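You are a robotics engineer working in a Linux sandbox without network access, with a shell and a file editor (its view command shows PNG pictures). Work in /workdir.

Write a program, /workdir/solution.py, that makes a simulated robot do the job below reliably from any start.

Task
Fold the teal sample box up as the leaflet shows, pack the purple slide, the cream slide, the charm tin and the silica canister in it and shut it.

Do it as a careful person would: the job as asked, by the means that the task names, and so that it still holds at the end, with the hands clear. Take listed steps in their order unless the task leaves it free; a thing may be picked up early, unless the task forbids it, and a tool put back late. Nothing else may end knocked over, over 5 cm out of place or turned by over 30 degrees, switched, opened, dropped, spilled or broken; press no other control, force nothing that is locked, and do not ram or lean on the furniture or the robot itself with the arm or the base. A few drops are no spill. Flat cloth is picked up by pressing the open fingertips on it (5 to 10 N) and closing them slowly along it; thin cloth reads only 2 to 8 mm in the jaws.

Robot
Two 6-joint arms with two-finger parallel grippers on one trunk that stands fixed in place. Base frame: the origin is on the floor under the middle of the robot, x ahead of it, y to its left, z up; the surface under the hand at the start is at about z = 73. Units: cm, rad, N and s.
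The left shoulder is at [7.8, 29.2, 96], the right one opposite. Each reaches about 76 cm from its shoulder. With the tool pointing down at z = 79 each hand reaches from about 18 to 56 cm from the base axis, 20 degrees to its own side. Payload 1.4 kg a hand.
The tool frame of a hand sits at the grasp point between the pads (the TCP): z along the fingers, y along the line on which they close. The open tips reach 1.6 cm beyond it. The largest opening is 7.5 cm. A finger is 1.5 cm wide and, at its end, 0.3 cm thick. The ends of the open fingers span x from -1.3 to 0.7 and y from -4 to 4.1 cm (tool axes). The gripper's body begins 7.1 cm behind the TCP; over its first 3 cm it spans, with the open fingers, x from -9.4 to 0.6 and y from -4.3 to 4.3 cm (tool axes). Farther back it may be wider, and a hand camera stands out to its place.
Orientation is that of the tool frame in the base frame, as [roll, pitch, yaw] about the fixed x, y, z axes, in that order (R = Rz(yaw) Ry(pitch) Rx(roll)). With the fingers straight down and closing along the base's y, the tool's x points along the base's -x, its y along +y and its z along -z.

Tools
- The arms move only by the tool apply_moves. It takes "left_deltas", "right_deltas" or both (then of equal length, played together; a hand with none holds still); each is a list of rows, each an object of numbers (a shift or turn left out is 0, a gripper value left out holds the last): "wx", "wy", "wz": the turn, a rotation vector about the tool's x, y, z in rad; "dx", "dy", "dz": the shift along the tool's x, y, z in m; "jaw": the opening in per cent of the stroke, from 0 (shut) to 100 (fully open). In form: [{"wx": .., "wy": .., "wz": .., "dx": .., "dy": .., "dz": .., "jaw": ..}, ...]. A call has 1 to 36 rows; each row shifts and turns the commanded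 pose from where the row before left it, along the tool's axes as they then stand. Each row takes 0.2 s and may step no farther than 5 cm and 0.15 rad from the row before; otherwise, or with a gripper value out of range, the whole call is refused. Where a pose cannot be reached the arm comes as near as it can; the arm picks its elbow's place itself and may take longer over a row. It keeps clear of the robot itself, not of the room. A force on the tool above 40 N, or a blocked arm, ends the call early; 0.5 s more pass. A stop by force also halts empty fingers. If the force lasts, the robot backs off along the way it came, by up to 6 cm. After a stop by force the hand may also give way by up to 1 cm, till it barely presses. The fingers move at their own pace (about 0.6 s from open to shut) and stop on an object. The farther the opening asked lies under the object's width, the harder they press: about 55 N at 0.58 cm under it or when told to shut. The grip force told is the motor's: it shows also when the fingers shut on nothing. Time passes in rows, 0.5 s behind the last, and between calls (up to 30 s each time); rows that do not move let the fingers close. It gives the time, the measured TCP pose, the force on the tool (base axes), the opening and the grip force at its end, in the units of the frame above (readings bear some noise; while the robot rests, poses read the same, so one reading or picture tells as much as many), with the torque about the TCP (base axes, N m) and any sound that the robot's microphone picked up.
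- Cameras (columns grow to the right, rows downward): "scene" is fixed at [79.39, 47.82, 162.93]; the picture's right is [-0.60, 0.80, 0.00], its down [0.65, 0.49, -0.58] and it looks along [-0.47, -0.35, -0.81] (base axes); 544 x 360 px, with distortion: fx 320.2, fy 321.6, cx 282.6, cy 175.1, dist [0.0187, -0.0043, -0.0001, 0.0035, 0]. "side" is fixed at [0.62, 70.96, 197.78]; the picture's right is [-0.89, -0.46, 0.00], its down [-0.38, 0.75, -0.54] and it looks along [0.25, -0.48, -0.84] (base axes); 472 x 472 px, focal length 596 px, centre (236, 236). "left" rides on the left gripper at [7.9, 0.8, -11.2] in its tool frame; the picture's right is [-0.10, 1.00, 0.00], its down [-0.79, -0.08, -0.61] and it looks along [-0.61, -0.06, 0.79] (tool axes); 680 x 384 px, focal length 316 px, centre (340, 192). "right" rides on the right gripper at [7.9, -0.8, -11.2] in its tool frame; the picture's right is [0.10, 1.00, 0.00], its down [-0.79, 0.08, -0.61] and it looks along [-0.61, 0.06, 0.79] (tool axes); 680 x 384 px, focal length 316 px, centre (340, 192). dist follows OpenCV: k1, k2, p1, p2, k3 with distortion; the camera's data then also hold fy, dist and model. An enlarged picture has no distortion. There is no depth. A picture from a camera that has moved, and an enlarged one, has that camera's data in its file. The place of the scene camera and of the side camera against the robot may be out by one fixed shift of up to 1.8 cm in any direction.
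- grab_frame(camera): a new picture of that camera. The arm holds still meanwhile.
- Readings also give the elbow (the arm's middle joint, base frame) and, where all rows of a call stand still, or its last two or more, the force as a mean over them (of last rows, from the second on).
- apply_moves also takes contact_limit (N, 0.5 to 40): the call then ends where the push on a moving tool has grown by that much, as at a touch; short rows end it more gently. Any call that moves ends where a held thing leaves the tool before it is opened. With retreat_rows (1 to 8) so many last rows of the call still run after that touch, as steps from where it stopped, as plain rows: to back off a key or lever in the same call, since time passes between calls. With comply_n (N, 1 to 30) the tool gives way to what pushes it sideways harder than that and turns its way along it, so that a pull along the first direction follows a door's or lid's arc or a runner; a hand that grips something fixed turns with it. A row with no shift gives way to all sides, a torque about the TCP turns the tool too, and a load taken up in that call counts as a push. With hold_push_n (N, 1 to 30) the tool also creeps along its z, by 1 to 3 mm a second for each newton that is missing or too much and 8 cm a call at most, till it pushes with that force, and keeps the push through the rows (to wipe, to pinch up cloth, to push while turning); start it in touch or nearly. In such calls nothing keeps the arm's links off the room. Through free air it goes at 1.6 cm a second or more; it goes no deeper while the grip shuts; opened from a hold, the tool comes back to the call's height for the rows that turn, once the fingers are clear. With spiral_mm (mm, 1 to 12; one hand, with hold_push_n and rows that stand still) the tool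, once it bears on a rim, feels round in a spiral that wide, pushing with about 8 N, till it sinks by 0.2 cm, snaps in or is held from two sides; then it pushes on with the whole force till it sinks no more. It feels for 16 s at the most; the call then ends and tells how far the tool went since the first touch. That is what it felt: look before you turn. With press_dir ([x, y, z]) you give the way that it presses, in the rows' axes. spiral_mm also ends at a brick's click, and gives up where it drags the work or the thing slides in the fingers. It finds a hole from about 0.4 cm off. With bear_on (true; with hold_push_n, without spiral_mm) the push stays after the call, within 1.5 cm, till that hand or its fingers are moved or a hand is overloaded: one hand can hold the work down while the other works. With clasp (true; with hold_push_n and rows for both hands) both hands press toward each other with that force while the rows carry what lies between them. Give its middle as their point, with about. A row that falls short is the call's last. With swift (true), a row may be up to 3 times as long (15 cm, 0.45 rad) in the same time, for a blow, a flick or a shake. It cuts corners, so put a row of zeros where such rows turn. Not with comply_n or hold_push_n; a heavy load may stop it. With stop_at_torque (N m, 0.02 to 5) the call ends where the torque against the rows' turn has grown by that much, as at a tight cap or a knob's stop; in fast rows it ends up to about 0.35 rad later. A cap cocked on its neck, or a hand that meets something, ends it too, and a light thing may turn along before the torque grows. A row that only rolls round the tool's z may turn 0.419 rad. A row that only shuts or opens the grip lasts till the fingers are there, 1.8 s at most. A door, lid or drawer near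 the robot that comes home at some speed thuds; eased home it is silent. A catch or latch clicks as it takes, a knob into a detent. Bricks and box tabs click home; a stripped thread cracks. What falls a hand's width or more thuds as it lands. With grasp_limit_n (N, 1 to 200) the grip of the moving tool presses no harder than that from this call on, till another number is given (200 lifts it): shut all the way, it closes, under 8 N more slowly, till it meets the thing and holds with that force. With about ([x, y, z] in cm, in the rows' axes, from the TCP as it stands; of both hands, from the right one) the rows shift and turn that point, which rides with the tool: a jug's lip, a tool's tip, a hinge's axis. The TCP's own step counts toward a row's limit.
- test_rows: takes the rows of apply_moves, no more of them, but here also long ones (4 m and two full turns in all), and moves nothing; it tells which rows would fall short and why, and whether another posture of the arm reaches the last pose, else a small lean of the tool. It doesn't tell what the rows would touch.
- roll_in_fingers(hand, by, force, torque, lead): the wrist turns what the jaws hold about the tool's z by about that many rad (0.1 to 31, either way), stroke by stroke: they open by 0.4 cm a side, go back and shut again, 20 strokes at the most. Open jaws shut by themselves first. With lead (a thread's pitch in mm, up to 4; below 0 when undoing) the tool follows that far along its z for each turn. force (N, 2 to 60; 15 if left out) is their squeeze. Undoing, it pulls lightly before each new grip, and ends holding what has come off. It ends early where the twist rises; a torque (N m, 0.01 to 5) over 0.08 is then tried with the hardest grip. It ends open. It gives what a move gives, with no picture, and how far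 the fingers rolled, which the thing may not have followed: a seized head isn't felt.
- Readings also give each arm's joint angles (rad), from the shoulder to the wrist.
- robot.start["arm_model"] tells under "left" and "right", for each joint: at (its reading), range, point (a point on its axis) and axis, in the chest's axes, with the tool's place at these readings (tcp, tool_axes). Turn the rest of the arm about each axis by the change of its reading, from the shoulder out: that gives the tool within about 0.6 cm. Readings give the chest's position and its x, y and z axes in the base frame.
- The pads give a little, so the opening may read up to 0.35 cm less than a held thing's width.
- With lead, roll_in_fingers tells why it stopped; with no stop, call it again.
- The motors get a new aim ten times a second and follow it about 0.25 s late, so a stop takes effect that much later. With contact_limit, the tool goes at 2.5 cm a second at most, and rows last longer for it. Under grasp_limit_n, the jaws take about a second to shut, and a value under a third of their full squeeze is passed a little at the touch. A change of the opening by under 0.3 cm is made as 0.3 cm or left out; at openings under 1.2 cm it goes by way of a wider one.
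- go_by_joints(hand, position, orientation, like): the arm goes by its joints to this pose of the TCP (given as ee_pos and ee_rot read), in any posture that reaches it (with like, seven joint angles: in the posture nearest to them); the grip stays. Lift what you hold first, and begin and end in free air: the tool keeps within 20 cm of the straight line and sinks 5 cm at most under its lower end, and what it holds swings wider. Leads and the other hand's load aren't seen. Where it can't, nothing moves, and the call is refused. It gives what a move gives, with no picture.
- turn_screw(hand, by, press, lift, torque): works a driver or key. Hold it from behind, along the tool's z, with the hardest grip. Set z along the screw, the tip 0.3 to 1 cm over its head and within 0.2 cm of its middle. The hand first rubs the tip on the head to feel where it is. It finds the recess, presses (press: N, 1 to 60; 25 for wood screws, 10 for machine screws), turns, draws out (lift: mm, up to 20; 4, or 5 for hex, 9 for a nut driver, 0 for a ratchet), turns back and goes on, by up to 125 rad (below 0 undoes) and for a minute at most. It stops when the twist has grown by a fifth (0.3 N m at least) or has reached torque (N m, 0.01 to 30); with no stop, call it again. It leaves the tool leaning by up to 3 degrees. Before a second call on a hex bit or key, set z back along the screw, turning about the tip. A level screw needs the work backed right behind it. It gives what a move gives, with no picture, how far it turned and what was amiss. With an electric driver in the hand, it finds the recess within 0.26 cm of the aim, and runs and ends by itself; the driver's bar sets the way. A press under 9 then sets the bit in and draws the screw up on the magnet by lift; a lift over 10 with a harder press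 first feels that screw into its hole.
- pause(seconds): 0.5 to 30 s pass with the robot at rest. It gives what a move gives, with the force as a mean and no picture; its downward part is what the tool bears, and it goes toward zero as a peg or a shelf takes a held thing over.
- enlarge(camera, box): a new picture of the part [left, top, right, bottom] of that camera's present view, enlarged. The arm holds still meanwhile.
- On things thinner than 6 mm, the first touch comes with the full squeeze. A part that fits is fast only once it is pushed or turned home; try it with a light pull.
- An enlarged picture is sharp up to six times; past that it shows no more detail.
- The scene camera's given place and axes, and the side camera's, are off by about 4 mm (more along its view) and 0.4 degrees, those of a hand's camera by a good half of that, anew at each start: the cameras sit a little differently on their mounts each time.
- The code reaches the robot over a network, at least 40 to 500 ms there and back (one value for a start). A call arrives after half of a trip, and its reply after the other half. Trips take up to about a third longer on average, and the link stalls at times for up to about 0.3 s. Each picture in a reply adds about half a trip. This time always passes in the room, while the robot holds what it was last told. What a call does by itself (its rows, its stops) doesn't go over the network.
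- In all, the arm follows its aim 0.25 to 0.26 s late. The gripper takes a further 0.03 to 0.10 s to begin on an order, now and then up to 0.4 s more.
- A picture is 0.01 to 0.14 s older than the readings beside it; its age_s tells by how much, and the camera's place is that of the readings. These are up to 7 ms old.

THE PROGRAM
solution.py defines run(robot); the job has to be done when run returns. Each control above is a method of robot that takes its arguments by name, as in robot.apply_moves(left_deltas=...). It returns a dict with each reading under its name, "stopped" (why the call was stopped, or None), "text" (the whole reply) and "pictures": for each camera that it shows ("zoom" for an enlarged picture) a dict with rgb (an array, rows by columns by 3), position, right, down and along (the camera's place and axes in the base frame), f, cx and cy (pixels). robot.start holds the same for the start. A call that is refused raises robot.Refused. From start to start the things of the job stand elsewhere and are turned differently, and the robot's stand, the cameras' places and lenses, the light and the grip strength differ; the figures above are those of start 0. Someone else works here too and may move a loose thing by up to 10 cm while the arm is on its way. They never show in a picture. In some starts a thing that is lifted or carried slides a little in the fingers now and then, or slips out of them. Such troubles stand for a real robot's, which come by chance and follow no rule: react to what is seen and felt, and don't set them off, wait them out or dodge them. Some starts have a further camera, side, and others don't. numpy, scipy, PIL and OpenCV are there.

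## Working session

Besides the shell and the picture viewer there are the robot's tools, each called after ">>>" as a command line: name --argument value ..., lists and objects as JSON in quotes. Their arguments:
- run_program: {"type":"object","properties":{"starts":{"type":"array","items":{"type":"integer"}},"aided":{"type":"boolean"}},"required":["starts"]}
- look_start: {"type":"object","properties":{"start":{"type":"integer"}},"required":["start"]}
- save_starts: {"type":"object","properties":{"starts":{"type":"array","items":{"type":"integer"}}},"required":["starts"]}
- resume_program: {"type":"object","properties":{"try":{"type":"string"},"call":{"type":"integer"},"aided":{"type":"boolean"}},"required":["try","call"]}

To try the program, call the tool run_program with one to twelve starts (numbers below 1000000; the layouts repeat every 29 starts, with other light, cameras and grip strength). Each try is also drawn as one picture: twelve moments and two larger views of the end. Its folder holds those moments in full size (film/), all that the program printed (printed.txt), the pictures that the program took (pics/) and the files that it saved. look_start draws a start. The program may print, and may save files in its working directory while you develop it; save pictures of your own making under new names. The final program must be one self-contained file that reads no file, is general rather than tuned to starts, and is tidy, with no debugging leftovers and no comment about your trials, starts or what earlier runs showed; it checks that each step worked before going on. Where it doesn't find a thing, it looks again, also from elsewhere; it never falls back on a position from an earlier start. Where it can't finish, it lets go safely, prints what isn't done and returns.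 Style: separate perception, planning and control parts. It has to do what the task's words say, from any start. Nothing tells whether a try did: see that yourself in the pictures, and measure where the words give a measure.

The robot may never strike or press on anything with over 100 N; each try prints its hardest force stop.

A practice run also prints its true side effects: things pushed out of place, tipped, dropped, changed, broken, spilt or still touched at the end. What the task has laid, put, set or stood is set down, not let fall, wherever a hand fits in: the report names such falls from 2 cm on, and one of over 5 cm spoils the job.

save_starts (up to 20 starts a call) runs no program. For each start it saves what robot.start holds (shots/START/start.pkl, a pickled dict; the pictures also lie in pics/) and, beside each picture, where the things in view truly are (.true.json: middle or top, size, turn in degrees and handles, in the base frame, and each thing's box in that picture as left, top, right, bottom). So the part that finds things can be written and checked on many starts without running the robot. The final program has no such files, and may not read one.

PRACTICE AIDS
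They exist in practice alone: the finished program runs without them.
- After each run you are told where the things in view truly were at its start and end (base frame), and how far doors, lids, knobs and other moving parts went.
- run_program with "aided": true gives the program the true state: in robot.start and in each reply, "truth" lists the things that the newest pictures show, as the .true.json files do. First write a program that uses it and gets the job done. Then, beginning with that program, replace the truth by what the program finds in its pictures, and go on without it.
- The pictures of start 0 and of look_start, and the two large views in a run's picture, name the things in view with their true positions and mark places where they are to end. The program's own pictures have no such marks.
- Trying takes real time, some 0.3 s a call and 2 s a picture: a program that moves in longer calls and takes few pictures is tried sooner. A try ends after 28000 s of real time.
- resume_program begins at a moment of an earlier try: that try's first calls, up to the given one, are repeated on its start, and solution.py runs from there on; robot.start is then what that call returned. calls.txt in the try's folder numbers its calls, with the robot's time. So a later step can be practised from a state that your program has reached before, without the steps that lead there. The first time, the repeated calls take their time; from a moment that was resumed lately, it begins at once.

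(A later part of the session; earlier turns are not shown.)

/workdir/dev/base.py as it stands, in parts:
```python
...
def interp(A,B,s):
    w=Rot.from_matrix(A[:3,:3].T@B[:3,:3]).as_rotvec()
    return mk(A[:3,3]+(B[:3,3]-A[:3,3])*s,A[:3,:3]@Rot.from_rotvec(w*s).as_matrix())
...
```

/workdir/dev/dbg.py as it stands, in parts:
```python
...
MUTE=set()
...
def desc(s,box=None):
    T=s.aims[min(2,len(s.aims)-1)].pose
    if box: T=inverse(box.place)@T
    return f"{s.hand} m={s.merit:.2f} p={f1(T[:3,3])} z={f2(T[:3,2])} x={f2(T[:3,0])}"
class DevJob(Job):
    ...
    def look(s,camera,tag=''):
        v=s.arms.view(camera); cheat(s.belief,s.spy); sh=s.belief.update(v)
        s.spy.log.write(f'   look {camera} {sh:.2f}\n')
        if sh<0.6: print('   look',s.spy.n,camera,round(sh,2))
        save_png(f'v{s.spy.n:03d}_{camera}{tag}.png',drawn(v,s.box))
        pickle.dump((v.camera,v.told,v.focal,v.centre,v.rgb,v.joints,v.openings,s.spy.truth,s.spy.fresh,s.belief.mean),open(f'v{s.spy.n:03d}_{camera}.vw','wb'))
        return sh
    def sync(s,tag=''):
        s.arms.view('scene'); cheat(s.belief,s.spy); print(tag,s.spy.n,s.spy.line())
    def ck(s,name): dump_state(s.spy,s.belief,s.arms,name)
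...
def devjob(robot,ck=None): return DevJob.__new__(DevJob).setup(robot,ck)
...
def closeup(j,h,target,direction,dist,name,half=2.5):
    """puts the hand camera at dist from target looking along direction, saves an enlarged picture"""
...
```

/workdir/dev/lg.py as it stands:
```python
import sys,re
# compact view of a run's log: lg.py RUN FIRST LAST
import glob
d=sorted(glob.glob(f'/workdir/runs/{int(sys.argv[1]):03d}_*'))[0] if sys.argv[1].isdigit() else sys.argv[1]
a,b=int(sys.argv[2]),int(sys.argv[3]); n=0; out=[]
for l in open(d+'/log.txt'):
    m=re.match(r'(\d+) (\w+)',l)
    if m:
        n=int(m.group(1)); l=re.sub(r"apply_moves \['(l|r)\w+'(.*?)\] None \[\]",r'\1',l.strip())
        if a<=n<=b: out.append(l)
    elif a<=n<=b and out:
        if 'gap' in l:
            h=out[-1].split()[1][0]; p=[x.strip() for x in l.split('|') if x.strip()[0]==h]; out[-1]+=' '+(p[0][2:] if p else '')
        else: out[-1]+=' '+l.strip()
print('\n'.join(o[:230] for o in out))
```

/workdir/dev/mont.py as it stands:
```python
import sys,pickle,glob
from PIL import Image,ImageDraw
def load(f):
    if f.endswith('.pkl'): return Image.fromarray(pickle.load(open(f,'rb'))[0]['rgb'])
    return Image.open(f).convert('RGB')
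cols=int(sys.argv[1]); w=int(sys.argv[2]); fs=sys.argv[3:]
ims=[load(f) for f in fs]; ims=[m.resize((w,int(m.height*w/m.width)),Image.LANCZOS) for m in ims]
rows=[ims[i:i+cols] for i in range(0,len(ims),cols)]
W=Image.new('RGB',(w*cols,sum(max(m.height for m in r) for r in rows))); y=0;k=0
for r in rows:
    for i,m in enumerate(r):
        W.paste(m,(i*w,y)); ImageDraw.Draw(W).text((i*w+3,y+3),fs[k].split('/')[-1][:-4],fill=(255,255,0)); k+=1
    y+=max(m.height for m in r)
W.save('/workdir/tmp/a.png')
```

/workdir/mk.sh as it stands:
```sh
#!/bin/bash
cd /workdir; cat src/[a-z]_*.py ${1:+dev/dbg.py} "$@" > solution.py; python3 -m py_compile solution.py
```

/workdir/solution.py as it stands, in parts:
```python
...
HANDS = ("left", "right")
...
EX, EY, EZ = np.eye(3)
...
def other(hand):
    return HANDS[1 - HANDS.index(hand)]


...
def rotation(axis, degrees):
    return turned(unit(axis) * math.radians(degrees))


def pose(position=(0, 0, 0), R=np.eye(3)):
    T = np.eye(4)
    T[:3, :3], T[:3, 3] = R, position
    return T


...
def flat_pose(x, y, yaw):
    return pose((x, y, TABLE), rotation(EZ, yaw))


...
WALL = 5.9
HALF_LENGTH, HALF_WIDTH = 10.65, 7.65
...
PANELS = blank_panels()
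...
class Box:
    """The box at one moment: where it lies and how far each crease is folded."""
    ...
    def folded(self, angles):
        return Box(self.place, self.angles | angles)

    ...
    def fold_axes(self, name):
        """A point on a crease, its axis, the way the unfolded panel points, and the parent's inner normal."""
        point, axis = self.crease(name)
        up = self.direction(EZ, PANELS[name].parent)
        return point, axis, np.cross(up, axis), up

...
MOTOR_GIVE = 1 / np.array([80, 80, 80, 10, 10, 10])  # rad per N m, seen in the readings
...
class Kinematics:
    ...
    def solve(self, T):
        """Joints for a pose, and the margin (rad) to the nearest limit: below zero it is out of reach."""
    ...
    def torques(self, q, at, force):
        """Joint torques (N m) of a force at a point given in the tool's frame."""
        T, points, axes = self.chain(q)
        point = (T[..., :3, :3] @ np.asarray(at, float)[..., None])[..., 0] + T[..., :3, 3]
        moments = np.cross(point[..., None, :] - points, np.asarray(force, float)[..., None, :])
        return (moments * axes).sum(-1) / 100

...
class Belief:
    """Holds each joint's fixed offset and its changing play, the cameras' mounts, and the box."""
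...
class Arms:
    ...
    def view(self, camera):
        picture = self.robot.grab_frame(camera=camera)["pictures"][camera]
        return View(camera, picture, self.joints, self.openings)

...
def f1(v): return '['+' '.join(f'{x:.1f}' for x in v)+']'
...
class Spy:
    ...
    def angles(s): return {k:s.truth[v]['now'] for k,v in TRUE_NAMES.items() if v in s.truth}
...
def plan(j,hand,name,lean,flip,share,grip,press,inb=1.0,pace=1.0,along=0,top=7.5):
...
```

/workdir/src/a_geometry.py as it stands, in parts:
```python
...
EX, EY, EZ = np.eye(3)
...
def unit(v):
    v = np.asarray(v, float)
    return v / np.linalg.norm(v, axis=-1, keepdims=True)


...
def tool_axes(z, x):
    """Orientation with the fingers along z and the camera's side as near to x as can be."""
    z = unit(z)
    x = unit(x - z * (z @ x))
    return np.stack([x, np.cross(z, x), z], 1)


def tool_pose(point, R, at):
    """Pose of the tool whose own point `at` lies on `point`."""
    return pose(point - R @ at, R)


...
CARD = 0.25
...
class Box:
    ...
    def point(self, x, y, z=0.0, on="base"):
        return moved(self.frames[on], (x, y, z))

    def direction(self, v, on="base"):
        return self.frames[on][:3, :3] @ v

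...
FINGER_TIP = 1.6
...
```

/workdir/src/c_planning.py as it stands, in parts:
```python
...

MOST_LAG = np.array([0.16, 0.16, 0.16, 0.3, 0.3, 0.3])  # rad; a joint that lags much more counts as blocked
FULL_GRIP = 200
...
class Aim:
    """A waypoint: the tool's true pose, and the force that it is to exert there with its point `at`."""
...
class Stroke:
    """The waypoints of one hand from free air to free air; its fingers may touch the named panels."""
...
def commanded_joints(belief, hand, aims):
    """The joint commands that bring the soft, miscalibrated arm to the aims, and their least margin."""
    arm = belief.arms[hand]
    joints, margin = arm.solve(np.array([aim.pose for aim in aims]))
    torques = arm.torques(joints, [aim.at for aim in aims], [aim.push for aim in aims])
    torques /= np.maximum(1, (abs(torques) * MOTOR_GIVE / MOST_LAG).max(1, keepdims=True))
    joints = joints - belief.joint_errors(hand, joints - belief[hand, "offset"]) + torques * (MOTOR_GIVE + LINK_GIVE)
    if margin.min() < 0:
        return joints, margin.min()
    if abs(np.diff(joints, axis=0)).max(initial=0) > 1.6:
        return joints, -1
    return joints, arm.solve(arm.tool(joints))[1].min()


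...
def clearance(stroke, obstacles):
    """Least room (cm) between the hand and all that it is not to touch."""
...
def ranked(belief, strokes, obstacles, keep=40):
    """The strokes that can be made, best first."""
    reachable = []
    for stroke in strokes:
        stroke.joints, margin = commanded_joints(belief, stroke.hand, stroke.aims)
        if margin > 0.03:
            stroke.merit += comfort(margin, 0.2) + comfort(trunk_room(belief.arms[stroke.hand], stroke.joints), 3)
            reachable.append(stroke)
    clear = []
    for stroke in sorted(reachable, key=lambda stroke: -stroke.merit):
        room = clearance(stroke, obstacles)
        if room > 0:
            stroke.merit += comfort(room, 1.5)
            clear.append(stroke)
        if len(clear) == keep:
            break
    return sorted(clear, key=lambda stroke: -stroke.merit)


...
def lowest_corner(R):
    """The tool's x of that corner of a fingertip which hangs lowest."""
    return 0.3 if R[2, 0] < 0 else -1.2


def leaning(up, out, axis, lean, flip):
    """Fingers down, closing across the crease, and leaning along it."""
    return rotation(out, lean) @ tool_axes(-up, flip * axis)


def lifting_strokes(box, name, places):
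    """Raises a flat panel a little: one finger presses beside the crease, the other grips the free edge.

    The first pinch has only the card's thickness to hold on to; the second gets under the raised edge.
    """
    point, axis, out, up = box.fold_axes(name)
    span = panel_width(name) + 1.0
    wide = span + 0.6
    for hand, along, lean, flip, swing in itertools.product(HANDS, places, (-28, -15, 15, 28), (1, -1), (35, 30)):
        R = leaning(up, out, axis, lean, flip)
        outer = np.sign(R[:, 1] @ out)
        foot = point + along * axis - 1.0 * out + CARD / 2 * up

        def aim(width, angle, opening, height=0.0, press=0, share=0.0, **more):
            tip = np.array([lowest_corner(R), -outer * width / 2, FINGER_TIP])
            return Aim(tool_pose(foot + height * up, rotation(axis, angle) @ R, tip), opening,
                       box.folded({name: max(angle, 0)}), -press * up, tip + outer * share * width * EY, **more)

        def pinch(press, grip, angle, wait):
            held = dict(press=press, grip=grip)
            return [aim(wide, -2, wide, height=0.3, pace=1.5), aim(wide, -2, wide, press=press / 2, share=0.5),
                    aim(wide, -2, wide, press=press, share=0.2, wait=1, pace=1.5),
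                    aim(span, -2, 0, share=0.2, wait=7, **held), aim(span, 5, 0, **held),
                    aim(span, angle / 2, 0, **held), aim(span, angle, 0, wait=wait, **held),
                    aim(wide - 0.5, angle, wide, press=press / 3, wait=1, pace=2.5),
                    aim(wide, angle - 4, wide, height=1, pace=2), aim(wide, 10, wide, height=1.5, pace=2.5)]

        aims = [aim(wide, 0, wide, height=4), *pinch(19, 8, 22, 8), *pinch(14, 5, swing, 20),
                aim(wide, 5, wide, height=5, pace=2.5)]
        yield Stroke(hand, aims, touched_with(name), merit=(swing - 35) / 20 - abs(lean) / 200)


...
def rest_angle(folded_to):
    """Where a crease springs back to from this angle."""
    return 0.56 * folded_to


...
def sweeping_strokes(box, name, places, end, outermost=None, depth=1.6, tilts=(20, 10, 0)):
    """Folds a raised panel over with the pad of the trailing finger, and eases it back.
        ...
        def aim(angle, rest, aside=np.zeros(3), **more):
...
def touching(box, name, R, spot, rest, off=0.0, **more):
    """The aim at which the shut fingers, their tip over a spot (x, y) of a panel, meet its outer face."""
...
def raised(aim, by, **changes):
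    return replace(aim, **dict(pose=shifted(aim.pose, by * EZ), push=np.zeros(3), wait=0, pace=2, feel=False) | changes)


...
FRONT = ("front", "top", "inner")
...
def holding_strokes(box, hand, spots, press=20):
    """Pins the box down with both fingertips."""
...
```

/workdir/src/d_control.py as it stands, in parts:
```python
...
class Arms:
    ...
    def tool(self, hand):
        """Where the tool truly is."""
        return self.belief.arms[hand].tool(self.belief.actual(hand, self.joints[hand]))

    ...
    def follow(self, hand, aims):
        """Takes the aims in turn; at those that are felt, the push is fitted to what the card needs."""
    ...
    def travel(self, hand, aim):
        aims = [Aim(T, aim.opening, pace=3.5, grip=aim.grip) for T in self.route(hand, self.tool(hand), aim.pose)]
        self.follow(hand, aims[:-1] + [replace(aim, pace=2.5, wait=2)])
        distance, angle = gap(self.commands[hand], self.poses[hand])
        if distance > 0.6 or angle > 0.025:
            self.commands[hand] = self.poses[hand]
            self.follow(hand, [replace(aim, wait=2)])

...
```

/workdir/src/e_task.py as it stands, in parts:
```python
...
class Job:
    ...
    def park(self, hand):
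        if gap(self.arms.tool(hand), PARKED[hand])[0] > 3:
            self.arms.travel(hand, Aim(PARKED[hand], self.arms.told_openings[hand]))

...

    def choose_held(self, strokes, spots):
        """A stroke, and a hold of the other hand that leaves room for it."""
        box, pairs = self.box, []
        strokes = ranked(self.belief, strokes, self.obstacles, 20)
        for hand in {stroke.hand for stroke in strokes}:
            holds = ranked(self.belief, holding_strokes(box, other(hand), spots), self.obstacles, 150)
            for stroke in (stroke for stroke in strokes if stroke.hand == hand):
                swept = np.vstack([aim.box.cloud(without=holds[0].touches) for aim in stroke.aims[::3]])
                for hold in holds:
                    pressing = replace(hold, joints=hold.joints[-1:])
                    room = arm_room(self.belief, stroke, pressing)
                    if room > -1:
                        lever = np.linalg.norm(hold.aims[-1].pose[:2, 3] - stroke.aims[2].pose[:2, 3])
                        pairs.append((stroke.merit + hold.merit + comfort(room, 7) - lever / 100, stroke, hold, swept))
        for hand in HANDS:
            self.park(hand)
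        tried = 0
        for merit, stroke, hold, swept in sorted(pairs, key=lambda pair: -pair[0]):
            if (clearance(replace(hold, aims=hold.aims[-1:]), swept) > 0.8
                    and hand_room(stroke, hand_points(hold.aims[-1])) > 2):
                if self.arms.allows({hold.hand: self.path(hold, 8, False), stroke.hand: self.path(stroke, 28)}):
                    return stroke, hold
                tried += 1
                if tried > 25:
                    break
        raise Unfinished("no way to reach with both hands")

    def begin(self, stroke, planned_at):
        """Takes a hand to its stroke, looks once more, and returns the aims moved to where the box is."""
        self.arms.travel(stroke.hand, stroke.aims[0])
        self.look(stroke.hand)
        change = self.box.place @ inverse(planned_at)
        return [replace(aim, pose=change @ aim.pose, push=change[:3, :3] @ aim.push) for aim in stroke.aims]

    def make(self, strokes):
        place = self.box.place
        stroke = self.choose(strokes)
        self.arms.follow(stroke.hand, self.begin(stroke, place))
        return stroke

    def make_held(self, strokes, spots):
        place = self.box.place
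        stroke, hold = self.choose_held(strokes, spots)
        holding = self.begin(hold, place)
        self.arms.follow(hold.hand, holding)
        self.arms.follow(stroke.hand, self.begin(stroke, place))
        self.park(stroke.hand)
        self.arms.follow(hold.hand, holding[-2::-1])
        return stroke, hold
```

>>> resume_program --try "023_start4" --call 19 --aided true

```text
start 4: the program ran to its end; ended at 624 s after 363 calls; force stops 0; side effects: none; picture: runs/060_start4/film.png
truly, at the start (base frame, cm): teal sample box middle [41.2, 5.8, 73.1], turned -179.0 degrees; purple slide middle [29.1, 44.7, 75.2], turned -108.0 degrees; teal sample box inside top [41.2, 5.6, 73.3], turned -179.0 degrees; cream slide middle [52.5, 45.4, 75.2], turned 34.0 degrees; charm tin middle [26.9, -25.5, 74.1], turned 13.0 degrees; silica canister middle [43.0, -36.8, 74.5], turned 57.0 degrees; teal sample box inner wall middle [41.0, 22.9, 73.1], turned to -0.0 degrees (shut 90.0, open 0.0); teal sample box right front ear middle [27.5, 15.8, 73.1], turned to -0.0 degrees (shut 90.0, open 0.0); teal sample box wall top middle [41.0, 19.7, 73.1], turned to -0.0 degrees (shut 90.0, open 0.0); teal sample box front wall middle [41.1, 16.4, 73.1], turned to -0.0 degrees (shut 90.0, open 0.0); teal sample box right side middle [27.6, 5.6, 73.1], turned to 0.0 degrees (shut 90.0, open 0.0); teal sample box right back ear middle [27.8, -4.7, 73.1], turned to 0.0 degrees (shut 90.0, open 0.0); teal sample box right lid wing middle [29.1, -15.5, 73.1], turned to 0.0 degrees (shut 90.0, open 0.0); teal sample box left front ear middle [54.7, 16.2, 73.1], turned to -0.0 degrees (shut 90.0, open 0.0); teal sample box back wall middle [41.4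, -4.8, 73.1], turned to -0.0 degrees (shut 90.0, open 0.0); teal sample box lid middle [41.5, -14.9, 73.1], turned to -0.0 degrees (shut 90.0, open 0.0)
truly, at the end (base frame, cm): teal sample box middle [38.7, 3.7, 73.2], turned -175.0 degrees; purple slide middle [29.1, 44.7, 75.2], turned -108.0 degrees; teal sample box inside top [38.7, 3.5, 73.3], turned -175.0 degrees; cream slide middle [52.5, 45.4, 75.2], turned 34.0 degrees; charm tin middle [26.9, -25.5, 74.1], turned 13.0 degrees; silica canister middle [43.0, -36.8, 74.5], turned 57.0 degrees; teal sample box inner wall middle [37.3, 20.7, 73.3], turned to 0.4 degrees (shut 90.0, open 0.0); teal sample box wall top middle [37.6, 17.5, 73.2], turned to 1.3 degrees (shut 90.0, open 0.0); teal sample box front wall middle [37.8, 14.2, 73.2], turned to -0.0 degrees (shut 90.0, open 0.0); teal sample box left front ear middle [51.4, 15.0, 73.2], turned to 0.2 degrees (shut 90.0, open 0.0); teal sample box right front ear middle [24.3, 12.8, 73.2], turned to 0.3 degrees (shut 90.0, open 0.0); teal sample box left side middle [52.3, 4.8, 73.2], turned to 0.1 degrees (shut 90.0, open 0.0); teal sample box right side middle [25.1, 2.6, 73.2], turned to 0.0 degrees (shut 90.0, open 0.0); teal sample box lid flap middle [41.1, -26.6, 73.2], turned to 0.0 degrees (shut 90.0, open 0.0); teal sample box back wall middle [39.5, -6.9, 73.2], turned to 0.0 degrees (shut 90.0, open 0.0); teal sample box right lid wing middle [28.0, -18.4, 73.2], turned to 0.2 degrees (shut 90.0, open 0.0)
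truly, parts that move: teal sample box inner wall turns from 90 (shut) to 0 (open) degrees: -0 at the start, -0.1 to 8.1 on the way, 0.4 at the end; teal sample box right front ear turns from 90 (shut) to 0 (open) degrees: -0 at the start, -0 to 0.3 on the way, 0.3 at the end; teal sample box wall top turns from 90 (shut) to 0 (open) degrees: -0 at the start, -0 to 6.7 on the way, 1.3 at the end; teal sample box front wall turns from 90 (shut) to 0 (open) degrees: -0 at the start, -0.2 to 0.2 on the way, -0 at the end; teal sample box right side turns from 90 (shut) to 0 (open) degrees: 0 at the start, 0 to 0.1 on the way, 0 at the end; teal sample box right back ear turns from 90 (shut) to 0 (open) degrees: 0 at the start, 0 to 0 on the way, 0 at the end; teal sample box right lid wing turns from 90 (shut) to 0 (open) degrees: 0 at the start, 0 to 0.3 on the way, 0.2 at the end; teal sample box left front ear turns from 90 (shut) to 0 (open) degrees: -0 at the start, -0 to 0.3 on the way, 0.2 at the end
 21 [41.2 5.8 -179.0] 
flap 15 | 0.0/-0.0 G7 11 | 0.1/0.1 G4 11 | -0.1/-0.1 G11 10 | 0.4/0.1 G6 10 | 0.1/0.1 G12 11
flap -15 | 0.2/0.1 G11 11 | 0.4/-2.8 G4 0 | 0.4/0.1 G6 10 | 0.4/-2.6 G5 0 | 0.1/0.1 G11 11
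flap 0 | -0.5/-0.8 G12 10 | 0.1/0.1 G8 11 | 0.4/0.0 G5 10 | 0.1/0.1 G7 11 | 0.1/0.0 G13 11
flap 28 | 0.1/-0.5 G4 12 | -0.0/-0.1 G5 11 | -0.0/-0.1 G11 11 | 0.1/0.1 G6 11 | 0.1/0.1 G13 11
flap -28 | 0.1/-0.1 G6 11 | 0.1/0.1 G11 11 | 0.2/0.1 G9 10 | 0.4/0.1 G5 10 | 0.1/0.1 G12 11
side- -15 | 0.1/-0.1 G6 11 | -0.1/-0.1 G9 10 | 0.2/0.2 G9 11 | 0.1/0.1 G8 11 | 0.1/0.1 G15 11
   call 238 stopped in row 8 (left hand): the arm was blocked (hand on something outside); the commanded pose is now the measured one []
   call 243 stopped in row 9 (left hand): the arm was blocked (hand on something outside); the commanded pose is now the measured one []
   call 246 stopped in row 19 (left hand): the arm was blocked (hand on something outside); the commanded pose is now the measured one []
side- -28 | 0.2/0.1 G10 10 | -0.2/-0.5 G6 10 | stop | stop | stop
inner 15 | 0.2/0.1 G12 5 | 0.0/0.0 G10 6 | 0.1/0.1 G10 6 | 0.2/0.1 G9 5 | 0.3/0.2 G13 6
inner -15 | -0.1/-0.5 G15 7 | 0.2/-0.1 G6 6 | 0.1/0.0 G7 5 | 0.1/-0.7 G4 7 | 0.2/0.2 G10 5
inner 0 | -0.0/-0.1 G12 5 | -0.1/-0.7 G14 8 | 0.0/-0.0 G10 5 | 0.3/0.1 G2 5 | 0.1/0.0 G13 5
inner 28 | 0.4/0.4 G10 6 | 0.2/0.2 G11 6 | -0.3/-0.4 G14 6 | -0.0/-0.6 G12 8 | 0.3/0.3 G13 6
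```

```bash
cd /workdir && python3 dev/lg.py 60 226 247 | cut -c1-170; python3 - <<'E'
import pickle,sys
exec(open('/workdir/solution.py').read())
d=pickle.load(open('/workdir/runs/023_start4/ck_cal.pkl','rb')); b=Belief(d['start']); b.mean=d['mean']
class J: box=Box(flat_pose(39.5,4.5,-178))
for lean in(-15,-28):
  for f in(1,-1):
    for p in (19,26):
      st,_=plan(J,'left','side-',lean,f,.3,8,p); arm=b.arms['left']; q,m=arm.solve(np.array([a.pose for a in st.aims]))
      if m.min()>0:
        t=arm.torques(q,[a.at for a in st.aims],[a.push for a in st.aims]); print(lean,f,p,(t*MOTOR_GIVE)[[3,5,6]].round(2).tolist(), q[4].round(2), arm.torques(q[4],(-4.4,0,-10),-9*EZ).round(1))
E
```

```text
226 l [41.2 2.6 -179.0] gap 11.3 18d F[-0.8 0.9 17.6] w7.07
227 l [41.2 2.6 -179.0] s-=10 gap 11.7 19d F[4.0 -0.5 17.0] w7.02
229 l [40.9 2.7 -179.0] gap 0.3 0d F[-5.8 1.1 0.1] w7.5
231 l [40.9 2.7 -179.0] gap 11.6 19d F[-3.5 0.9 19.4] w7.46
232 l [41.1 2.7 -179.0] gap 11.9 19d F[2.1 -0.7 16.4] w6.69
233 l [41.0 2.7 -179.0] s-=10 gap 11.8 19d F[3.9 -1.2 16.2] w6.42
235 l [40.4 2.9 -178.0] gap 0.2 0d F[4.8 -0.7 -1.4] w7.5
237 l [40.4 2.9 -178.0] gap 15.0 24d F[-5.1 1.1 25.5] w7.46
238 apply_moves ['left_deltas', 'grasp_limit_n'] stopped in row 8 (left hand): the arm was blocked (hand on something outside); the commanded pose is now the measured one
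239 l [40.4 2.9 -178.0] gap 2.0 4d F[3.3 0.3 -1.5] w7.46
241 l [40.4 2.9 -178.0] gap 11.5 17d F[0.8 -0.2 21.2] w7.39
242 l [40.6 2.8 -178.0] gap 11.8 18d F[2.5 -1.0 19.9] w6.26
243 apply_moves ['left_deltas'] stopped in row 9 (left hand): the arm was blocked (hand on something outside); the commanded pose is now the measured one [] [40.4 2.8 -17
244 l [40.2 2.7 -178.0] gap 0.9 3d F[-8.7 1.7 1.9] w7.47
246 apply_moves ['left_deltas'] stopped in row 19 (left hand): the arm was blocked (hand on something outside); the commanded pose is now the measured one [] [40.2 2.8 -1
247 l [40.2 2.8 -178.0] gap 1.6 3d F[9.0 -3.5 -2.3] w7.47
-15 1 19 [[0.0, 0.12, 0.06, 0.03, 0.15, 0.01], [0.0, 0.11, 0.06, 0.04, 0.15, 0.02], [0.0, 0.11, 0.06, 0.07, 0.14, 0.02]] [-0.35 -0.42  0.81  1.11 -0.26 -1.73] [ 0.   4.4  2.2  0.1  0.2 -0. ]
-15 1 26 [[0.0, 0.16, 0.08, 0.04, 0.21, 0.01], [0.0, 0.15, 0.08, 0.05, 0.21, 0.03], [0.0, 0.15, 0.08, 0.09, 0.19, 0.03]] [-0.35 -0.42  0.81  1.11 -0.26 -1.73] [ 0.   4.4  2.2  0.1  0.2 -0. ]
-28 1 19 [[0.0, 0.12, 0.06, 0.05, 0.22, 0.01], [0.0, 0.11, 0.06, 0.06, 0.21, 0.03], [0.0, 0.11, 0.06, 0.08, 0.2, 0.04]] [-0.28 -0.45  0.97  0.92 -0.47 -1.69] [ 0.   4.3  2.1  0.2  0.3 -0. ]
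-28 1 26 [[0.0, 0.16, 0.08, 0.07, 0.3, 0.02], [0.0, 0.15, 0.08, 0.08, 0.29, 0.05], [0.0, 0.15, 0.08, 0.12, 0.28, 0.05]] [-0.28 -0.45  0.97  0.92 -0.47 -1.69] [ 0.   4.3  2.1  0.2  0.3 -0. ]
-28 -1 19 [[0.0, 0.12, 0.06, 0.03, 0.09, 0.02], [0.0, 0.11, 0.06, 0.04, 0.09, 0.02], [0.0, 0.11, 0.06, 0.07, 0.08, 0.02]] [-0.41 -0.42  0.75  1.04 -0.45  1.31] [0.  4.5 2.4 0.2 0.3 0. ]
-28 -1 26 [[0.0, 0.16, 0.08, 0.04, 0.12, 0.02], [0.0, 0.15, 0.08, 0.05, 0.12, 0.03], [0.0, 0.16, 0.08, 0.09, 0.11, 0.03]] [-0.41 -0.42  0.75  1.04 -0.45  1.31] [0.  4.5 2.4 0.2 0.3 0. ]
```

```bash
cd /workdir
python3 - <<'E'
p='/workdir/src/c_planning.py'; s=open(p).read()
s=s.replace("0.3, 0.3, 0.3])  # rad; a joint","0.2, 0.2, 0.2])  # rad; a joint")
s=s.replace('''    """The joint commands that bring the soft, miscalibrated arm to the aims, and their least margin."""''','''    """The joint commands that bring the soft, miscalibrated arm to the aims, their least margin,
    and by what factor the hardest push is more than the arm can give."""''')
s=s.replace('''    torques /= np.maximum(1, (abs(torques) * MOTOR_GIVE / MOST_LAG).max(1, keepdims=True))
''','''    strain = np.maximum(1, (abs(torques) * MOTOR_GIVE / MOST_LAG).max(1, keepdims=True))
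    torques /= strain
''')
s=s.replace('''    if margin.min() < 0:
        return joints, margin.min()
    if abs(np.diff(joints, axis=0)).max(initial=0) > 1.6:
        return joints, -1
    return joints, arm.solve(arm.tool(joints))[1].min()
''','''    if margin.min() < 0 or abs(np.diff(joints, axis=0)).max(initial=0) > 1.6:
        return joints, -1, strain.max()
    return joints, arm.solve(arm.tool(joints))[1].min(), strain.max()
''')
s=s.replace('''        stroke.joints, margin = commanded_joints(belief, stroke.hand, stroke.aims)
        if margin > 0.03:
''','''        stroke.joints, margin, strain = commanded_joints(belief, stroke.hand, stroke.aims)
        if margin > 0.03:
            stroke.merit -= 4 * (strain - 1)
''')
s=s.replace("(-28, -15, 15, 28), (1, -1), (35, 30))","(-28, -15, 0, 15, 28), (1, -1), (32, 28))")
s=s.replace('''aim(wide, -2, wide, press=press, share=0.2, wait=1, pace=1.5),
                    aim(span, -2, 0, share=0.2, wait=7, **held)''','''aim(wide, -2, wide, press=press, share=0.3, wait=1, pace=1.5),
                    aim(span, -2, 0, share=0.3, wait=7, **held)''')
s=s.replace("*pinch(19, 8, 22, 8), *pinch(14, 5, swing, 20),","*pinch(25, 12, 20, 3), *pinch(17, 8, swing, 3),")
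s=s.replace("merit=(swing - 35) / 20 - abs(lean) / 200)","merit=(swing - 32) / 20 - abs(lean) / 200)")
open(p,'w').write(s)
E
cat > dev/y1.py <<'E'
SP=[(x,y) for x in(-5,0,5) for y in(11,16,21)]
MUTE|={*FRONT,'side+','side-','front ear+','front ear-'}
def drag(j,h,spot,by,press=10):
    box=j.box; R=tool_axes(-EZ,-EX); tip=np.array([lowest_corner(R),0,FINGER_TIP]); p=box.point(*spot,CARD)
    A=lambda d,up,f,**k: Aim(tool_pose(p+d+up*EZ,R,tip),3,box,f,tip,**k); z=np.zeros(3); by=np.array([*by,0.])
    j.arms.travel(h,A(z,8,z)); j.arms.follow(h,[A(z,.5,z,pace=2),A(z,0,-press*EZ,wait=1)])
    fr=0.65*press*unit(by)
    j.arms.follow(h,[A(z,0,-press*EZ+fr),A(by,0,-press*EZ+fr,wait=1),A(by,0,-press*EZ),A(by,0,z),A(by,8,z,pace=2)]); j.sync()
def run(robot):
    j=devjob(robot,'/workdir/runs/058_start4/ck_wing-.pkl')
    j.park('left'); drag(j,'right',(0,20),(4,0))
    n='flap'
    st=j.make(lifting_strokes(j.box,n,(-1,0,1))); print(desc(st,j.box)); j.look(st.hand); j.sync()
    j.ck('flaplift')
    st,ho=j.make_held(sweeping_strokes(j.box,n,(-1,0,1),150,depth=1.4),SP); print(desc(st,j.box),'|',desc(ho,j.box)); j.park('left'); j.sync()
    j.ck(n)
    closeup(j,'right',j.box.point(0,18,2),j.box.direction((.7,-.3,-.8)),24,'c1',half=10)
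E
./mk.sh dev/y1.py
```

```text
(no output)
```

>>> resume_program --try "058_start4" --call 387 --aided true

```text
start 4: the program ran to its end; ended at 1127 s after 38 calls; force stops 0; side effects: none; picture: runs/061_start4/film.png
truly, at the start (base frame, cm): teal sample box middle [41.2, 5.8, 73.1], turned -179.0 degrees; purple slide middle [29.1, 44.7, 75.2], turned -108.0 degrees; teal sample box inside top [41.2, 5.6, 73.3], turned -179.0 degrees; cream slide middle [52.5, 45.4, 75.2], turned 34.0 degrees; charm tin middle [26.9, -25.5, 74.1], turned 13.0 degrees; silica canister middle [43.0, -36.8, 74.5], turned 57.0 degrees; teal sample box inner wall middle [41.0, 22.9, 73.1], turned to -0.0 degrees (shut 90.0, open 0.0); teal sample box right front ear middle [27.5, 15.8, 73.1], turned to -0.0 degrees (shut 90.0, open 0.0); teal sample box wall top middle [41.0, 19.7, 73.1], turned to -0.0 degrees (shut 90.0, open 0.0); teal sample box front wall middle [41.1, 16.4, 73.1], turned to -0.0 degrees (shut 90.0, open 0.0); teal sample box right side middle [27.6, 5.6, 73.1], turned to 0.0 degrees (shut 90.0, open 0.0); teal sample box right back ear middle [27.8, -4.7, 73.1], turned to 0.0 degrees (shut 90.0, open 0.0); teal sample box right lid wing middle [29.1, -15.5, 73.1], turned to 0.0 degrees (shut 90.0, open 0.0); teal sample box left front ear middle [54.7, 16.2, 73.1], turned to -0.0 degrees (shut 90.0, open 0.0); teal sample box back wall middle [41.4, -4.8, 73.1], turned to -0.0 degrees (shut 90.0, open 0.0); teal sample box lid middle [41.5, -14.9, 73.1], turned to -0.0 degrees (shut 90.0, open 0.0)
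truly, at the end (base frame, cm): teal sample box middle [41.7, 8.2, 73.1], turned -177.0 degrees; purple slide middle [29.1, 44.7, 75.2], turned -108.0 degrees; teal sample box inside top [41.7, 8.1, 73.3], turned -177.0 degrees; cream slide middle [52.5, 45.4, 75.2], turned 34.0 degrees; charm tin middle [26.6, -25.5, 74.1], turned 14.0 degrees; silica canister middle [43.0, -36.8, 74.5], turned 57.0 degrees; teal sample box left lid wing middle [53.0, -12.2, 75.4], turned to 93.7 degrees (shut 90.0, open 0.0); teal sample box lid middle [42.9, -12.4, 73.1], turned to -0.0 degrees (shut 90.0, open 0.0); teal sample box lid flap middle [43.4, -20.0, 75.6], turned to 79.6 degrees (shut 90.0, open 0.0); teal sample box left back ear middle [50.0, 0.6, 76.1], turned to 75.2 degrees (shut 90.0, open 0.0); teal sample box back wall middle [42.3, -2.4, 73.1], turned to 0.0 degrees (shut 90.0, open 0.0); teal sample box right lid wing middle [32.9, -13.4, 75.4], turned to 94.5 degrees (shut 90.0, open 0.0); teal sample box right back ear middle [34.4, -0.1, 76.1], turned to 79.1 degrees (shut 90.0, open 0.0); teal sample box left side middle [52.3, 8.9, 76.1], turned to 89.6 degrees (shut 90.0, open 0.0); teal sample box wall top middle [41.3, 15.6, 79.1], turned to 83.5 degrees (shut 90.0, open 0.0); teal sample box right side middle [31.1, 7.6, 76.1], turned to 90.0 degrees (shut 90.0, open 0.0)
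truly, parts that move: teal sample box inner wall turns from 90 (shut) to 0 (open) degrees: -0 at the start, -0 to 95.7 on the way, 95.7 at the end; teal sample box right front ear turns from 90 (shut) to 0 (open) degrees: -0 at the start, -0 to -0 on the way, -0 at the end; teal sample box wall top turns from 90 (shut) to 0 (open) degrees: -0 at the start, -0 to 83.5 on the way, 83.5 at the end; teal sample box front wall turns from 90 (shut) to 0 (open) degrees: -0 at the start, -0 to 89.6 on the way, 89.6 at the end; teal sample box right side turns from 90 (shut) to 0 (open) degrees: 0 at the start, 0 to 90.1 on the way, 90 at the end; teal sample box right back ear turns from 90 (shut) to 0 (open) degrees: 0 at the start, 0 to 79.3 on the way, 79.1 at the end; teal sample box right lid wing turns from 90 (shut) to 0 (open) degrees: 0 at the start, 0 to 94.9 on the way, 94.5 at the end; teal sample box left front ear turns from 90 (shut) to 0 (open) degrees: -0 at the start, -0 to 89.6 on the way, 89.6 at the end
 392 [41.7 8.1 -177.0] be+=79 be-=75 w+=94 w-=94
right m=0.00 p=[0.3 30.2 1.7] z=[-0.00 -0.03 -1.00] x=[1.00 -0.00 0.00]
 402 [41.7 8.2 -177.0] flap=15 be+=79 be-=75 w+=94 w-=94
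CK flaplift call 402
right m=0.00 p=[1.3 29.1 3.0] z=[-0.00 -0.34 -0.94] x=[1.00 -0.00 0.00] | left m=-0.00 p=[5.5 10.7 1.8] z=[-0.42 0.27 -0.87] x=[0.72 -0.47 -0.50]
 421 [41.7 8.2 -177.0] flap=80 be+=79? be-=75? w+=94 w-=94
CK flap call 421
```

```bash
cd /workdir && ls runs/061_start4 | head -30; python3 dev/mont.py 2 640 runs/061_start4/c1.png runs/061_start4/film/$(ls runs/061_start4/film | tail -1)
```

```text
c1.png
calls.txt
ck_flap.pkl
ck_flaplift.pkl
film
film.png
log.txt
pics
printed.txt
solution.py
v395_right.png
v395_right.vw
v401_right.png
v401_right.vw
v406_left.png
v406_left.vw
v409_right.png
v409_right.vw
```

View /workdir/tmp/a.png

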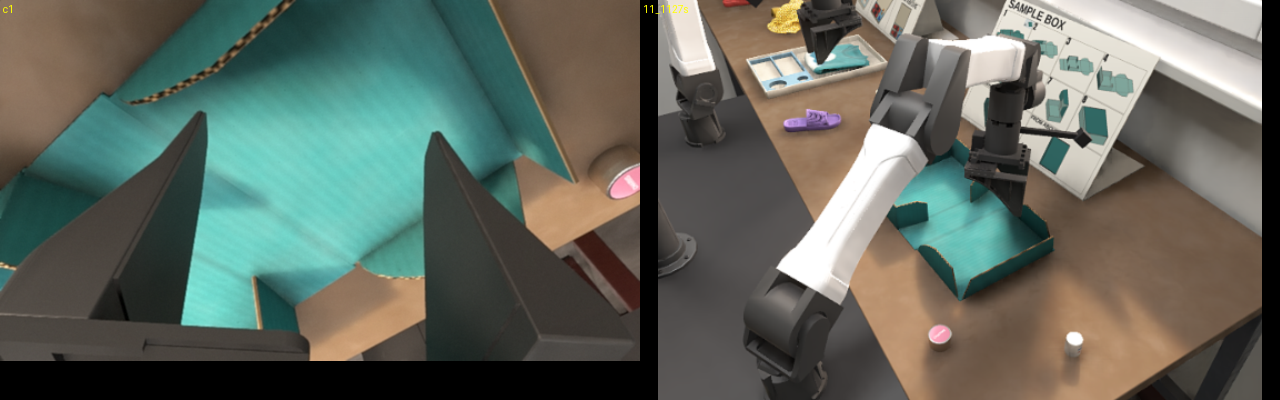

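```bash
cd /workdir && cat >> src/c_planning.py <<'E'


LID = ("back", "lid", "flap", "wing+", "wing-")


def hoisting_strokes(box):
    """Stands the back wall up: the lid is carried by a wing, which swivels between the fingers."""
    point, axis, out, up = box.fold_axes("back")
    for hand, sign, lean, flip, last in itertools.product(HANDS, "+-", (-8, 0, 8), (1, -1), (45, 35)):
        wing = "wing" + sign
        spot = np.sign(PANELS[wing].hinge[0]) * 12.9, 21.0, CARD / 2

        def aim(angle, rest, opening, **more):
            load = np.clip((angle - rest) / 20, 0, 1)
            shape = box.folded({"back": angle, "lid": 10 * load})
            R = rotation(axis, angle / 92 * last) @ rotation(out, lean) @ tool_axes(-up, flip * out)
            at = np.array([-0.3, 0, 0.7])
            return Aim(tool_pose(shape.point(*spot, wing), R, at), opening, shape,
                       shape.direction(EZ, "lid") * 1.2 * load, at, **more)

        ready, rest = aim(box.angles["back"], 90, 3.5, pace=1.5), rest_angle(80)
        aims = [raised(ready, 6), ready, replace(ready, opening=0, wait=6, grip=10)]
        aims += [aim(angle, 0, 0, grip=10, pace=1.5) for angle in np.linspace(box.angles["back"], 94, 9)[1:]]
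        aims += [aim(angle, 90, 0, grip=10, pace=1.5) for angle in np.linspace(90, rest, 4)[1:]]
        free = aim(rest, 90, 3.5, wait=3)
        aims += [free, replace(free, pose=free.pose @ pose(-7 * EZ), wait=0, pace=2)]
        yield Stroke(hand, aims, (wing, "lid"), merit=-abs(lean) / 40)


def shutting_strokes(box):
    """Pushes the lid over from behind and presses it home."""
    point, axis, out, up = box.fold_axes("back")
    first = box.angles["back"] + box.angles["lid"]
    for hand, along, lean, flip in itertools.product(HANDS, (-4, 0, 4), (-20, 0, 20), (1, -1)):
        def aim(angle, **more):
            lid = max(angle - 90, np.interp(angle, (first, first + 25), (box.angles["lid"], 10)))
            R = rotation(axis, -np.interp(angle, (45, 90, 180), (42, 30, 10))) @ leaning(up, out, axis, lean, flip)
            return touching(box.folded({"back": angle - lid, "lid": lid}), "lid", R, (along, 25.3), 0, **more)

        ready = aim(first, off=2.5)
        aims = [raised(ready, 5), ready] + [aim(angle, pace=1.2) for angle in np.linspace(first, 140, 9)]
        aims += [aim(angle, pace=0.6) for angle in np.linspace(140, 180, 9)[1:]]
        aims += [replace(aims[-1], push=-10 * up, wait=2)]
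        yield Stroke(hand, aims + [raised(aims[-1], 0.5, pace=0.5), raised(aims[-1], 6)], LID, merit=-abs(lean) / 100 - abs(along) / 30)


def rim_holding_strokes(box, hand, press=12):
    """Pins the box down by the top of its front wall, leaning out of the lid's way."""
    point, axis, out, up = box.fold_axes("front")
    for along, tilt, lean, flip in itertools.product((-5, 0, 5), (25, 35), (-20, 0, 20), (1, -1)):
        R = rotation(axis, -tilt) @ leaning(up, out, axis, lean, 0 * flip + 1)
        R = tool_axes(R[:, 2], flip * out)
        tip = np.array([lowest_corner(R), 0, FINGER_TIP])

        def aim(height, press=0, **more):
            return Aim(tool_pose(box.point(along, -HALF_WIDTH + 0.1, WALL + CARD + height), R, tip), 5, box, -press * EZ, tip, **more)

        yield Stroke(hand, [aim(6), aim(0.8, pace=2), aim(0, press / 3, pace=0.6), aim(0, press, wait=1)], (*FRONT, "base"))
E
python3 - <<'E'
p='/workdir/src/e_task.py'; s=open(p).read()
s=s.replace("def choose_held(self, strokes, spots):","def choose_held(self, strokes, holding):")
s=s.replace("holding_strokes(box, other(hand), spots)","holding(box, other(hand))")
s=s.replace("def make_held(self, strokes, spots):","def make_held(self, strokes, holding):").replace("stroke, hold = self.choose_held(strokes, spots)\n        holding = self.begin(hold, place)\n        self.arms.follow(hold.hand, holding)","stroke, hold = self.choose_held(strokes, holding)\n        pinning = self.begin(hold, place)\n        self.arms.follow(hold.hand, pinning)").replace("holding[-2::-1]","pinning[-2::-1]")
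open(p,'w').write(s)
E
cat > dev/y1.py <<'E'
SP=lambda box,h: holding_strokes(box,h,[(x,y) for x in(-5,0,5) for y in(11,16,21)])
FL=lambda box,h: holding_strokes(box,h,[(x,y) for x in(-4,0,4) for y in(-3,0)],14)
MUTE|={*FRONT,'side+','side-','front ear+','front ear-'}
def held_steps(j,strokes,holding,names):
    place=j.box.place; st,ho=j.choose_held(strokes,holding); print(desc(st,j.box),'|',desc(ho,j.box))
    pin=j.begin(ho,place); j.arms.follow(ho.hand,pin); aims=j.begin(st,place)
    for i,a in enumerate(aims):
        j.arms.follow(st.hand,[a]); j.arms.view('scene'); t=j.spy.angles(); print(i,*[round(a.box.angles[n]) for n in names[:2]],'|',*[round(t[n]) for n in names],f1(j.spy.place()),end=' ;; ')
    print(); j.park(st.hand); j.arms.follow(ho.hand,pin[-2::-1]); j.park(ho.hand); j.sync()
def run(robot):
    j=devjob(robot,'/workdir/runs/061_start4/ck_flaplift.pkl')
    st,ho=j.make_held(sweeping_strokes(j.box,'flap',(-1,0,1),179,depth=1.4),SP); j.park('left'); j.sync(); j.ck('flap')
    held_steps(j,hoisting_strokes(j.box),FL,['back','lid','wing+','wing-','flap']); j.ck('hoisted')
    held_steps(j,shutting_strokes(j.box),rim_holding_strokes,['back','lid','wing+','wing-','flap']); j.ck('shut')
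E
./mk.sh dev/y1.py; cat > tmp/t3.py <<'E'
import pickle,sys
exec(open('/workdir/solution.py').read())
d=pickle.load(open('/workdir/runs/061_start4/ck_flap.pkl','rb')); b=Belief(d['start']); b.mean=d['mean']; box=b.box.folded({'flap':98}); O=np.zeros((0,3))
for nm,g in(('hoist',hoisting_strokes(box)),('shut',shutting_strokes(box.folded({'back':45}))),('rim',rim_holding_strokes(box,'left'))):
    g=list(g); r=ranked(b,g,O); print(nm,len(g),len(r),sum(s.joints is not None and commanded_joints(b,s.hand,s.aims)[1]>.03 for s in g))
    for s in r[:4]: print('  ',desc(s,box),round(clearance(s,O),1))
E
python3 tmp/t3.py
```

```text
hoist 48 0 0
shut 36 2 2
   right m=-0.20 p=[0.5 22.1 12.7] z=[-0.34 -0.63 -0.70] x=[0.94 -0.23 -0.25] 3.2
   right m=-0.33 p=[4.5 22.1 12.7] z=[-0.34 -0.63 -0.70] x=[0.94 -0.23 -0.25] 3.2
rim 36 34 34
   left m=0.00 p=[-4.4 -7.9 7.6] z=[-0.34 0.40 -0.85] x=[-0.15 -0.92 -0.37] 1.8
   left m=0.00 p=[-4.3 -7.1 8.0] z=[-0.34 0.40 -0.85] x=[0.15 0.92 0.37] 1.8
   left m=0.00 p=[-4.4 -8.2 7.5] z=[-0.34 0.54 -0.77] x=[-0.22 -0.84 -0.49] 1.8
   left m=0.00 p=[-4.2 -7.4 8.0] z=[-0.34 0.54 -0.77] x=[0.22 0.84 0.49] 1.8
```

```bash
cd /workdir && cat > tmp/t3.py <<'E'
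import pickle,sys
exec(open('/workdir/solution.py').read())
d=pickle.load(open('/workdir/runs/061_start4/ck_flap.pkl','rb')); b=Belief(d['start']); b.mean=d['mean']; box=b.box.folded({'flap':98}); O=np.zeros((0,3))
print(b.arms['right'].low,b.arms['right'].high,b.arms['right'].lengths, b.arms['right'].foot,b.arms['right'].shoulder)
for s in list(hoisting_strokes(box))[24:48:2]:
    q,m=b.arms[s.hand].solve(np.array([a.pose for a in s.aims])); i=m.argmin(); print(s.touches[0],desc(s,box),i,m.min().round(2),q[i],q[1][4:])
E
python3 tmp/t3.py
```

```text
[-2.58 -3.11 -0.21 -1.3  -1.54 -2.81] [3.02 0.49 2.81 1.78 1.54 1.31] [26.4  25.22  7.4 ] [  6.   -30.02   0.  ] [ 2.    0.   96.01]
wing+ right m=-0.20 p=[9.9 21.3 3.5] z=[0.14 0.00 -0.99] x=[-0.00 1.00 0.00] 10 -1.17 [ 1.07 -0.06  0.    2.41 -0.26 -1.14] [ 0.08 -1.75]
wing+ right m=-0.20 p=[9.9 20.7 3.5] z=[0.14 0.00 -0.99] x=[0.00 -1.00 -0.00] 10 -0.74 [ 1.01 -0.17  0.    2.51 -0.3   1.96] [0.05 1.17]
wing+ right m=0.00 p=[10.0 21.3 3.5] z=[0.00 0.00 -1.00] x=[-0.00 1.00 0.00] 10 -1.0 [ 1.11 -0.07  0.    2.37 -0.36 -1.13] [ 0.   -1.71]
wing+ right m=0.00 p=[10.0 20.7 3.5] z=[0.00 0.00 -1.00] x=[0.00 -1.00 0.00] 10 -0.7 [ 1.05 -0.19  0.    2.47 -0.4   1.97] [-0.   1.2]
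wing+ right m=-0.20 p=[10.1 21.3 3.5] z=[-0.14 -0.00 -0.99] x=[-0.00 1.00 -0.00] 10 -0.82 [ 1.14 -0.07  0.    2.33 -0.47 -1.12] [-0.08 -1.67]
wing+ right m=-0.20 p=[10.1 20.7 3.5] z=[-0.14 -0.00 -0.99] x=[0.00 -1.00 0.00] 10 -0.67 [ 1.09 -0.19  0.    2.43 -0.5   1.98] [-0.06  1.23]
wing- right m=-0.20 p=[-10.1 21.3 3.5] z=[0.14 0.00 -0.99] x=[-0.00 1.00 0.00] 10 -2.71 [ 0.82 -0.06  0.    2.34 -0.43 -1.33] [ 0.05 -1.96]
wing- right m=-0.20 p=[-10.1 20.7 3.5] z=[0.14 0.00 -0.99] x=[0.00 -1.00 -0.00] 10 -2.29 [ 0.76 -0.15  0.    2.41 -0.47  1.76] [0.03 1.04]
wing- right m=0.00 p=[-10.0 21.3 3.5] z=[0.00 0.00 -1.00] x=[-0.00 1.00 0.00] 10 -2.45 [ 0.85 -0.07  0.    2.27 -0.53 -1.35] [ 0.   -1.94]
wing- right m=0.00 p=[-10.0 20.7 3.5] z=[0.00 0.00 -1.00] x=[0.00 -1.00 0.00] 10 -2.03 [ 0.79 -0.16  0.    2.34 -0.56  1.73] [-0.    1.05]
wing- right m=-0.20 p=[-9.9 21.3 3.5] z=[-0.14 -0.00 -0.99] x=[-0.00 1.00 -0.00] 10 -2.18 [ 0.87 -0.07  0.    2.2  -0.63 -1.38] [-0.05 -1.92]
wing- right m=-0.20 p=[-9.9 20.7 3.5] z=[-0.14 -0.00 -0.99] x=[0.00 -1.00 0.00] 10 -1.73 [ 0.81 -0.17  0.    2.25 -0.66  1.7 ] [-0.03  1.06]
```

```bash
cd /workdir && python3 - <<'E'
p='/workdir/src/c_planning.py'; s=open(p).read()
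s=s.replace('''    """Stands the back wall up: the lid is carried by a wing, which swivels between the fingers."""''','''    """Raises back wall and lid off the table by a wing, which swivels between the fingers."""''')
s=s.replace("(1, -1), (45, 35)):\n        wing","(1, -1), (12, 0)):\n        wing").replace("angle / 92 * last","angle / 55 * last").replace("rest_angle(80)","22").replace('box.angles["back"], 94, 9)','box.angles["back"], 55, 6)').replace("np.linspace(90, rest, 4)","np.linspace(55, rest, 3)")
s=s.replace("merit=-abs(lean) / 40)","merit=last / 100 - abs(lean) / 40)")
s=s.replace("def shutting_strokes(box):","def shutting_strokes(box, end=180):")
s=s.replace("(45, 90, 180), (42, 30, 10))","(20, 90, 180), (52, 36, 15))").replace("(-4, 0, 4), (-20, 0, 20), (1, -1)):\n        def aim(angle, **more):\n            lid","(-4, 0, 4), (-35, -20, 0, 20, 35), (1, -1)):\n        def aim(angle, **more):\n            lid")
s=s.replace('''        aims = [raised(ready, 5), ready] + [aim(angle, pace=1.2) for angle in np.linspace(first, 140, 9)]
''','''        aims = [raised(ready, 5), ready] + [aim(angle, pace=1.2) for angle in np.linspace(first, min(end, 140), 9)]
        if end < 180:
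            aims += [aim(angle, pace=1.5) for angle in np.linspace(end, 45, 4)[1:]] + [aim(45, off=3)]
            yield Stroke(hand, aims + [raised(aims[-1], 6)], LID, merit=-abs(lean) / 100 - abs(along) / 30)
            continue
''')
open(p,'w').write(s)
p='/workdir/dev/y1.py'; s=open(p).read()
s=s.replace("    held_steps(j,shutting","    held_steps(j,shutting_strokes(j.box,102),FL,['back','lid','wing+','wing-','flap']); j.ck('up')\n    held_steps(j,shutting")
open(p,'w').write(s)
E
./mk.sh dev/y1.py; cat > tmp/t3.py <<'E'
import pickle,sys
exec(open('/workdir/solution.py').read())
d=pickle.load(open('/workdir/runs/061_start4/ck_flap.pkl','rb')); b=Belief(d['start']); b.mean=d['mean']; box=b.box.folded({'flap':98}); O=np.zeros((0,3))
for nm,g in(('hoist',hoisting_strokes(box)),('up',shutting_strokes(box.folded({'back':20}),102)),('shut',shutting_strokes(box.folded({'back':45})))):
    g=list(g); r=ranked(b,g,O); print(nm,len(g),len(r),sum(s.joints is not None and commanded_joints(b,s.hand,s.aims)[1]>.03 for s in g))
    for s in r[:4]: print('  ',desc(s,box),round(clearance(s,O),1))
E
python3 tmp/t3.py
```

```text
hoist 48 6 7
   right m=0.12 p=[10.0 21.3 3.5] z=[0.00 0.00 -1.00] x=[-0.00 1.00 0.00] 1.5
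   right m=-0.08 p=[10.1 21.3 3.5] z=[-0.14 -0.00 -0.99] x=[-0.00 1.00 -0.00] 1.7
   right m=-0.20 p=[9.9 21.3 3.5] z=[0.14 0.00 -0.99] x=[-0.00 1.00 0.00] 1.0
   right m=-0.52 p=[10.1 21.3 3.5] z=[-0.14 -0.00 -0.99] x=[-0.00 1.00 -0.00] 0.7
up 60 9 9
   right m=0.00 p=[0.0 26.3 5.0] z=[-0.00 -0.79 -0.62] x=[1.00 -0.00 -0.00] 3.0
   right m=-0.13 p=[4.0 26.3 5.0] z=[-0.00 -0.79 -0.62] x=[1.00 -0.00 -0.00] 3.0
   right m=-0.13 p=[-4.0 26.3 5.0] z=[-0.00 -0.79 -0.62] x=[1.00 -0.00 -0.00] 3.0
   right m=-0.20 p=[0.5 26.3 4.8] z=[-0.34 -0.74 -0.58] x=[0.94 -0.27 -0.21] 2.4
shut 60 7 7
   right m=-0.20 p=[0.5 22.1 12.8] z=[-0.34 -0.68 -0.65] x=[0.94 -0.25 -0.24] 3.2
   right m=-0.33 p=[4.5 22.1 12.8] z=[-0.34 -0.68 -0.65] x=[0.94 -0.25 -0.24] 3.2
   right m=-0.35 p=[0.9 22.1 12.5] z=[-0.57 -0.59 -0.57] x=[0.82 -0.41 -0.40] 3.0
   right m=-0.46 p=[-3.5 22.1 12.8] z=[-0.34 -0.68 -0.65] x=[0.94 -0.25 -0.24] 3.2
```

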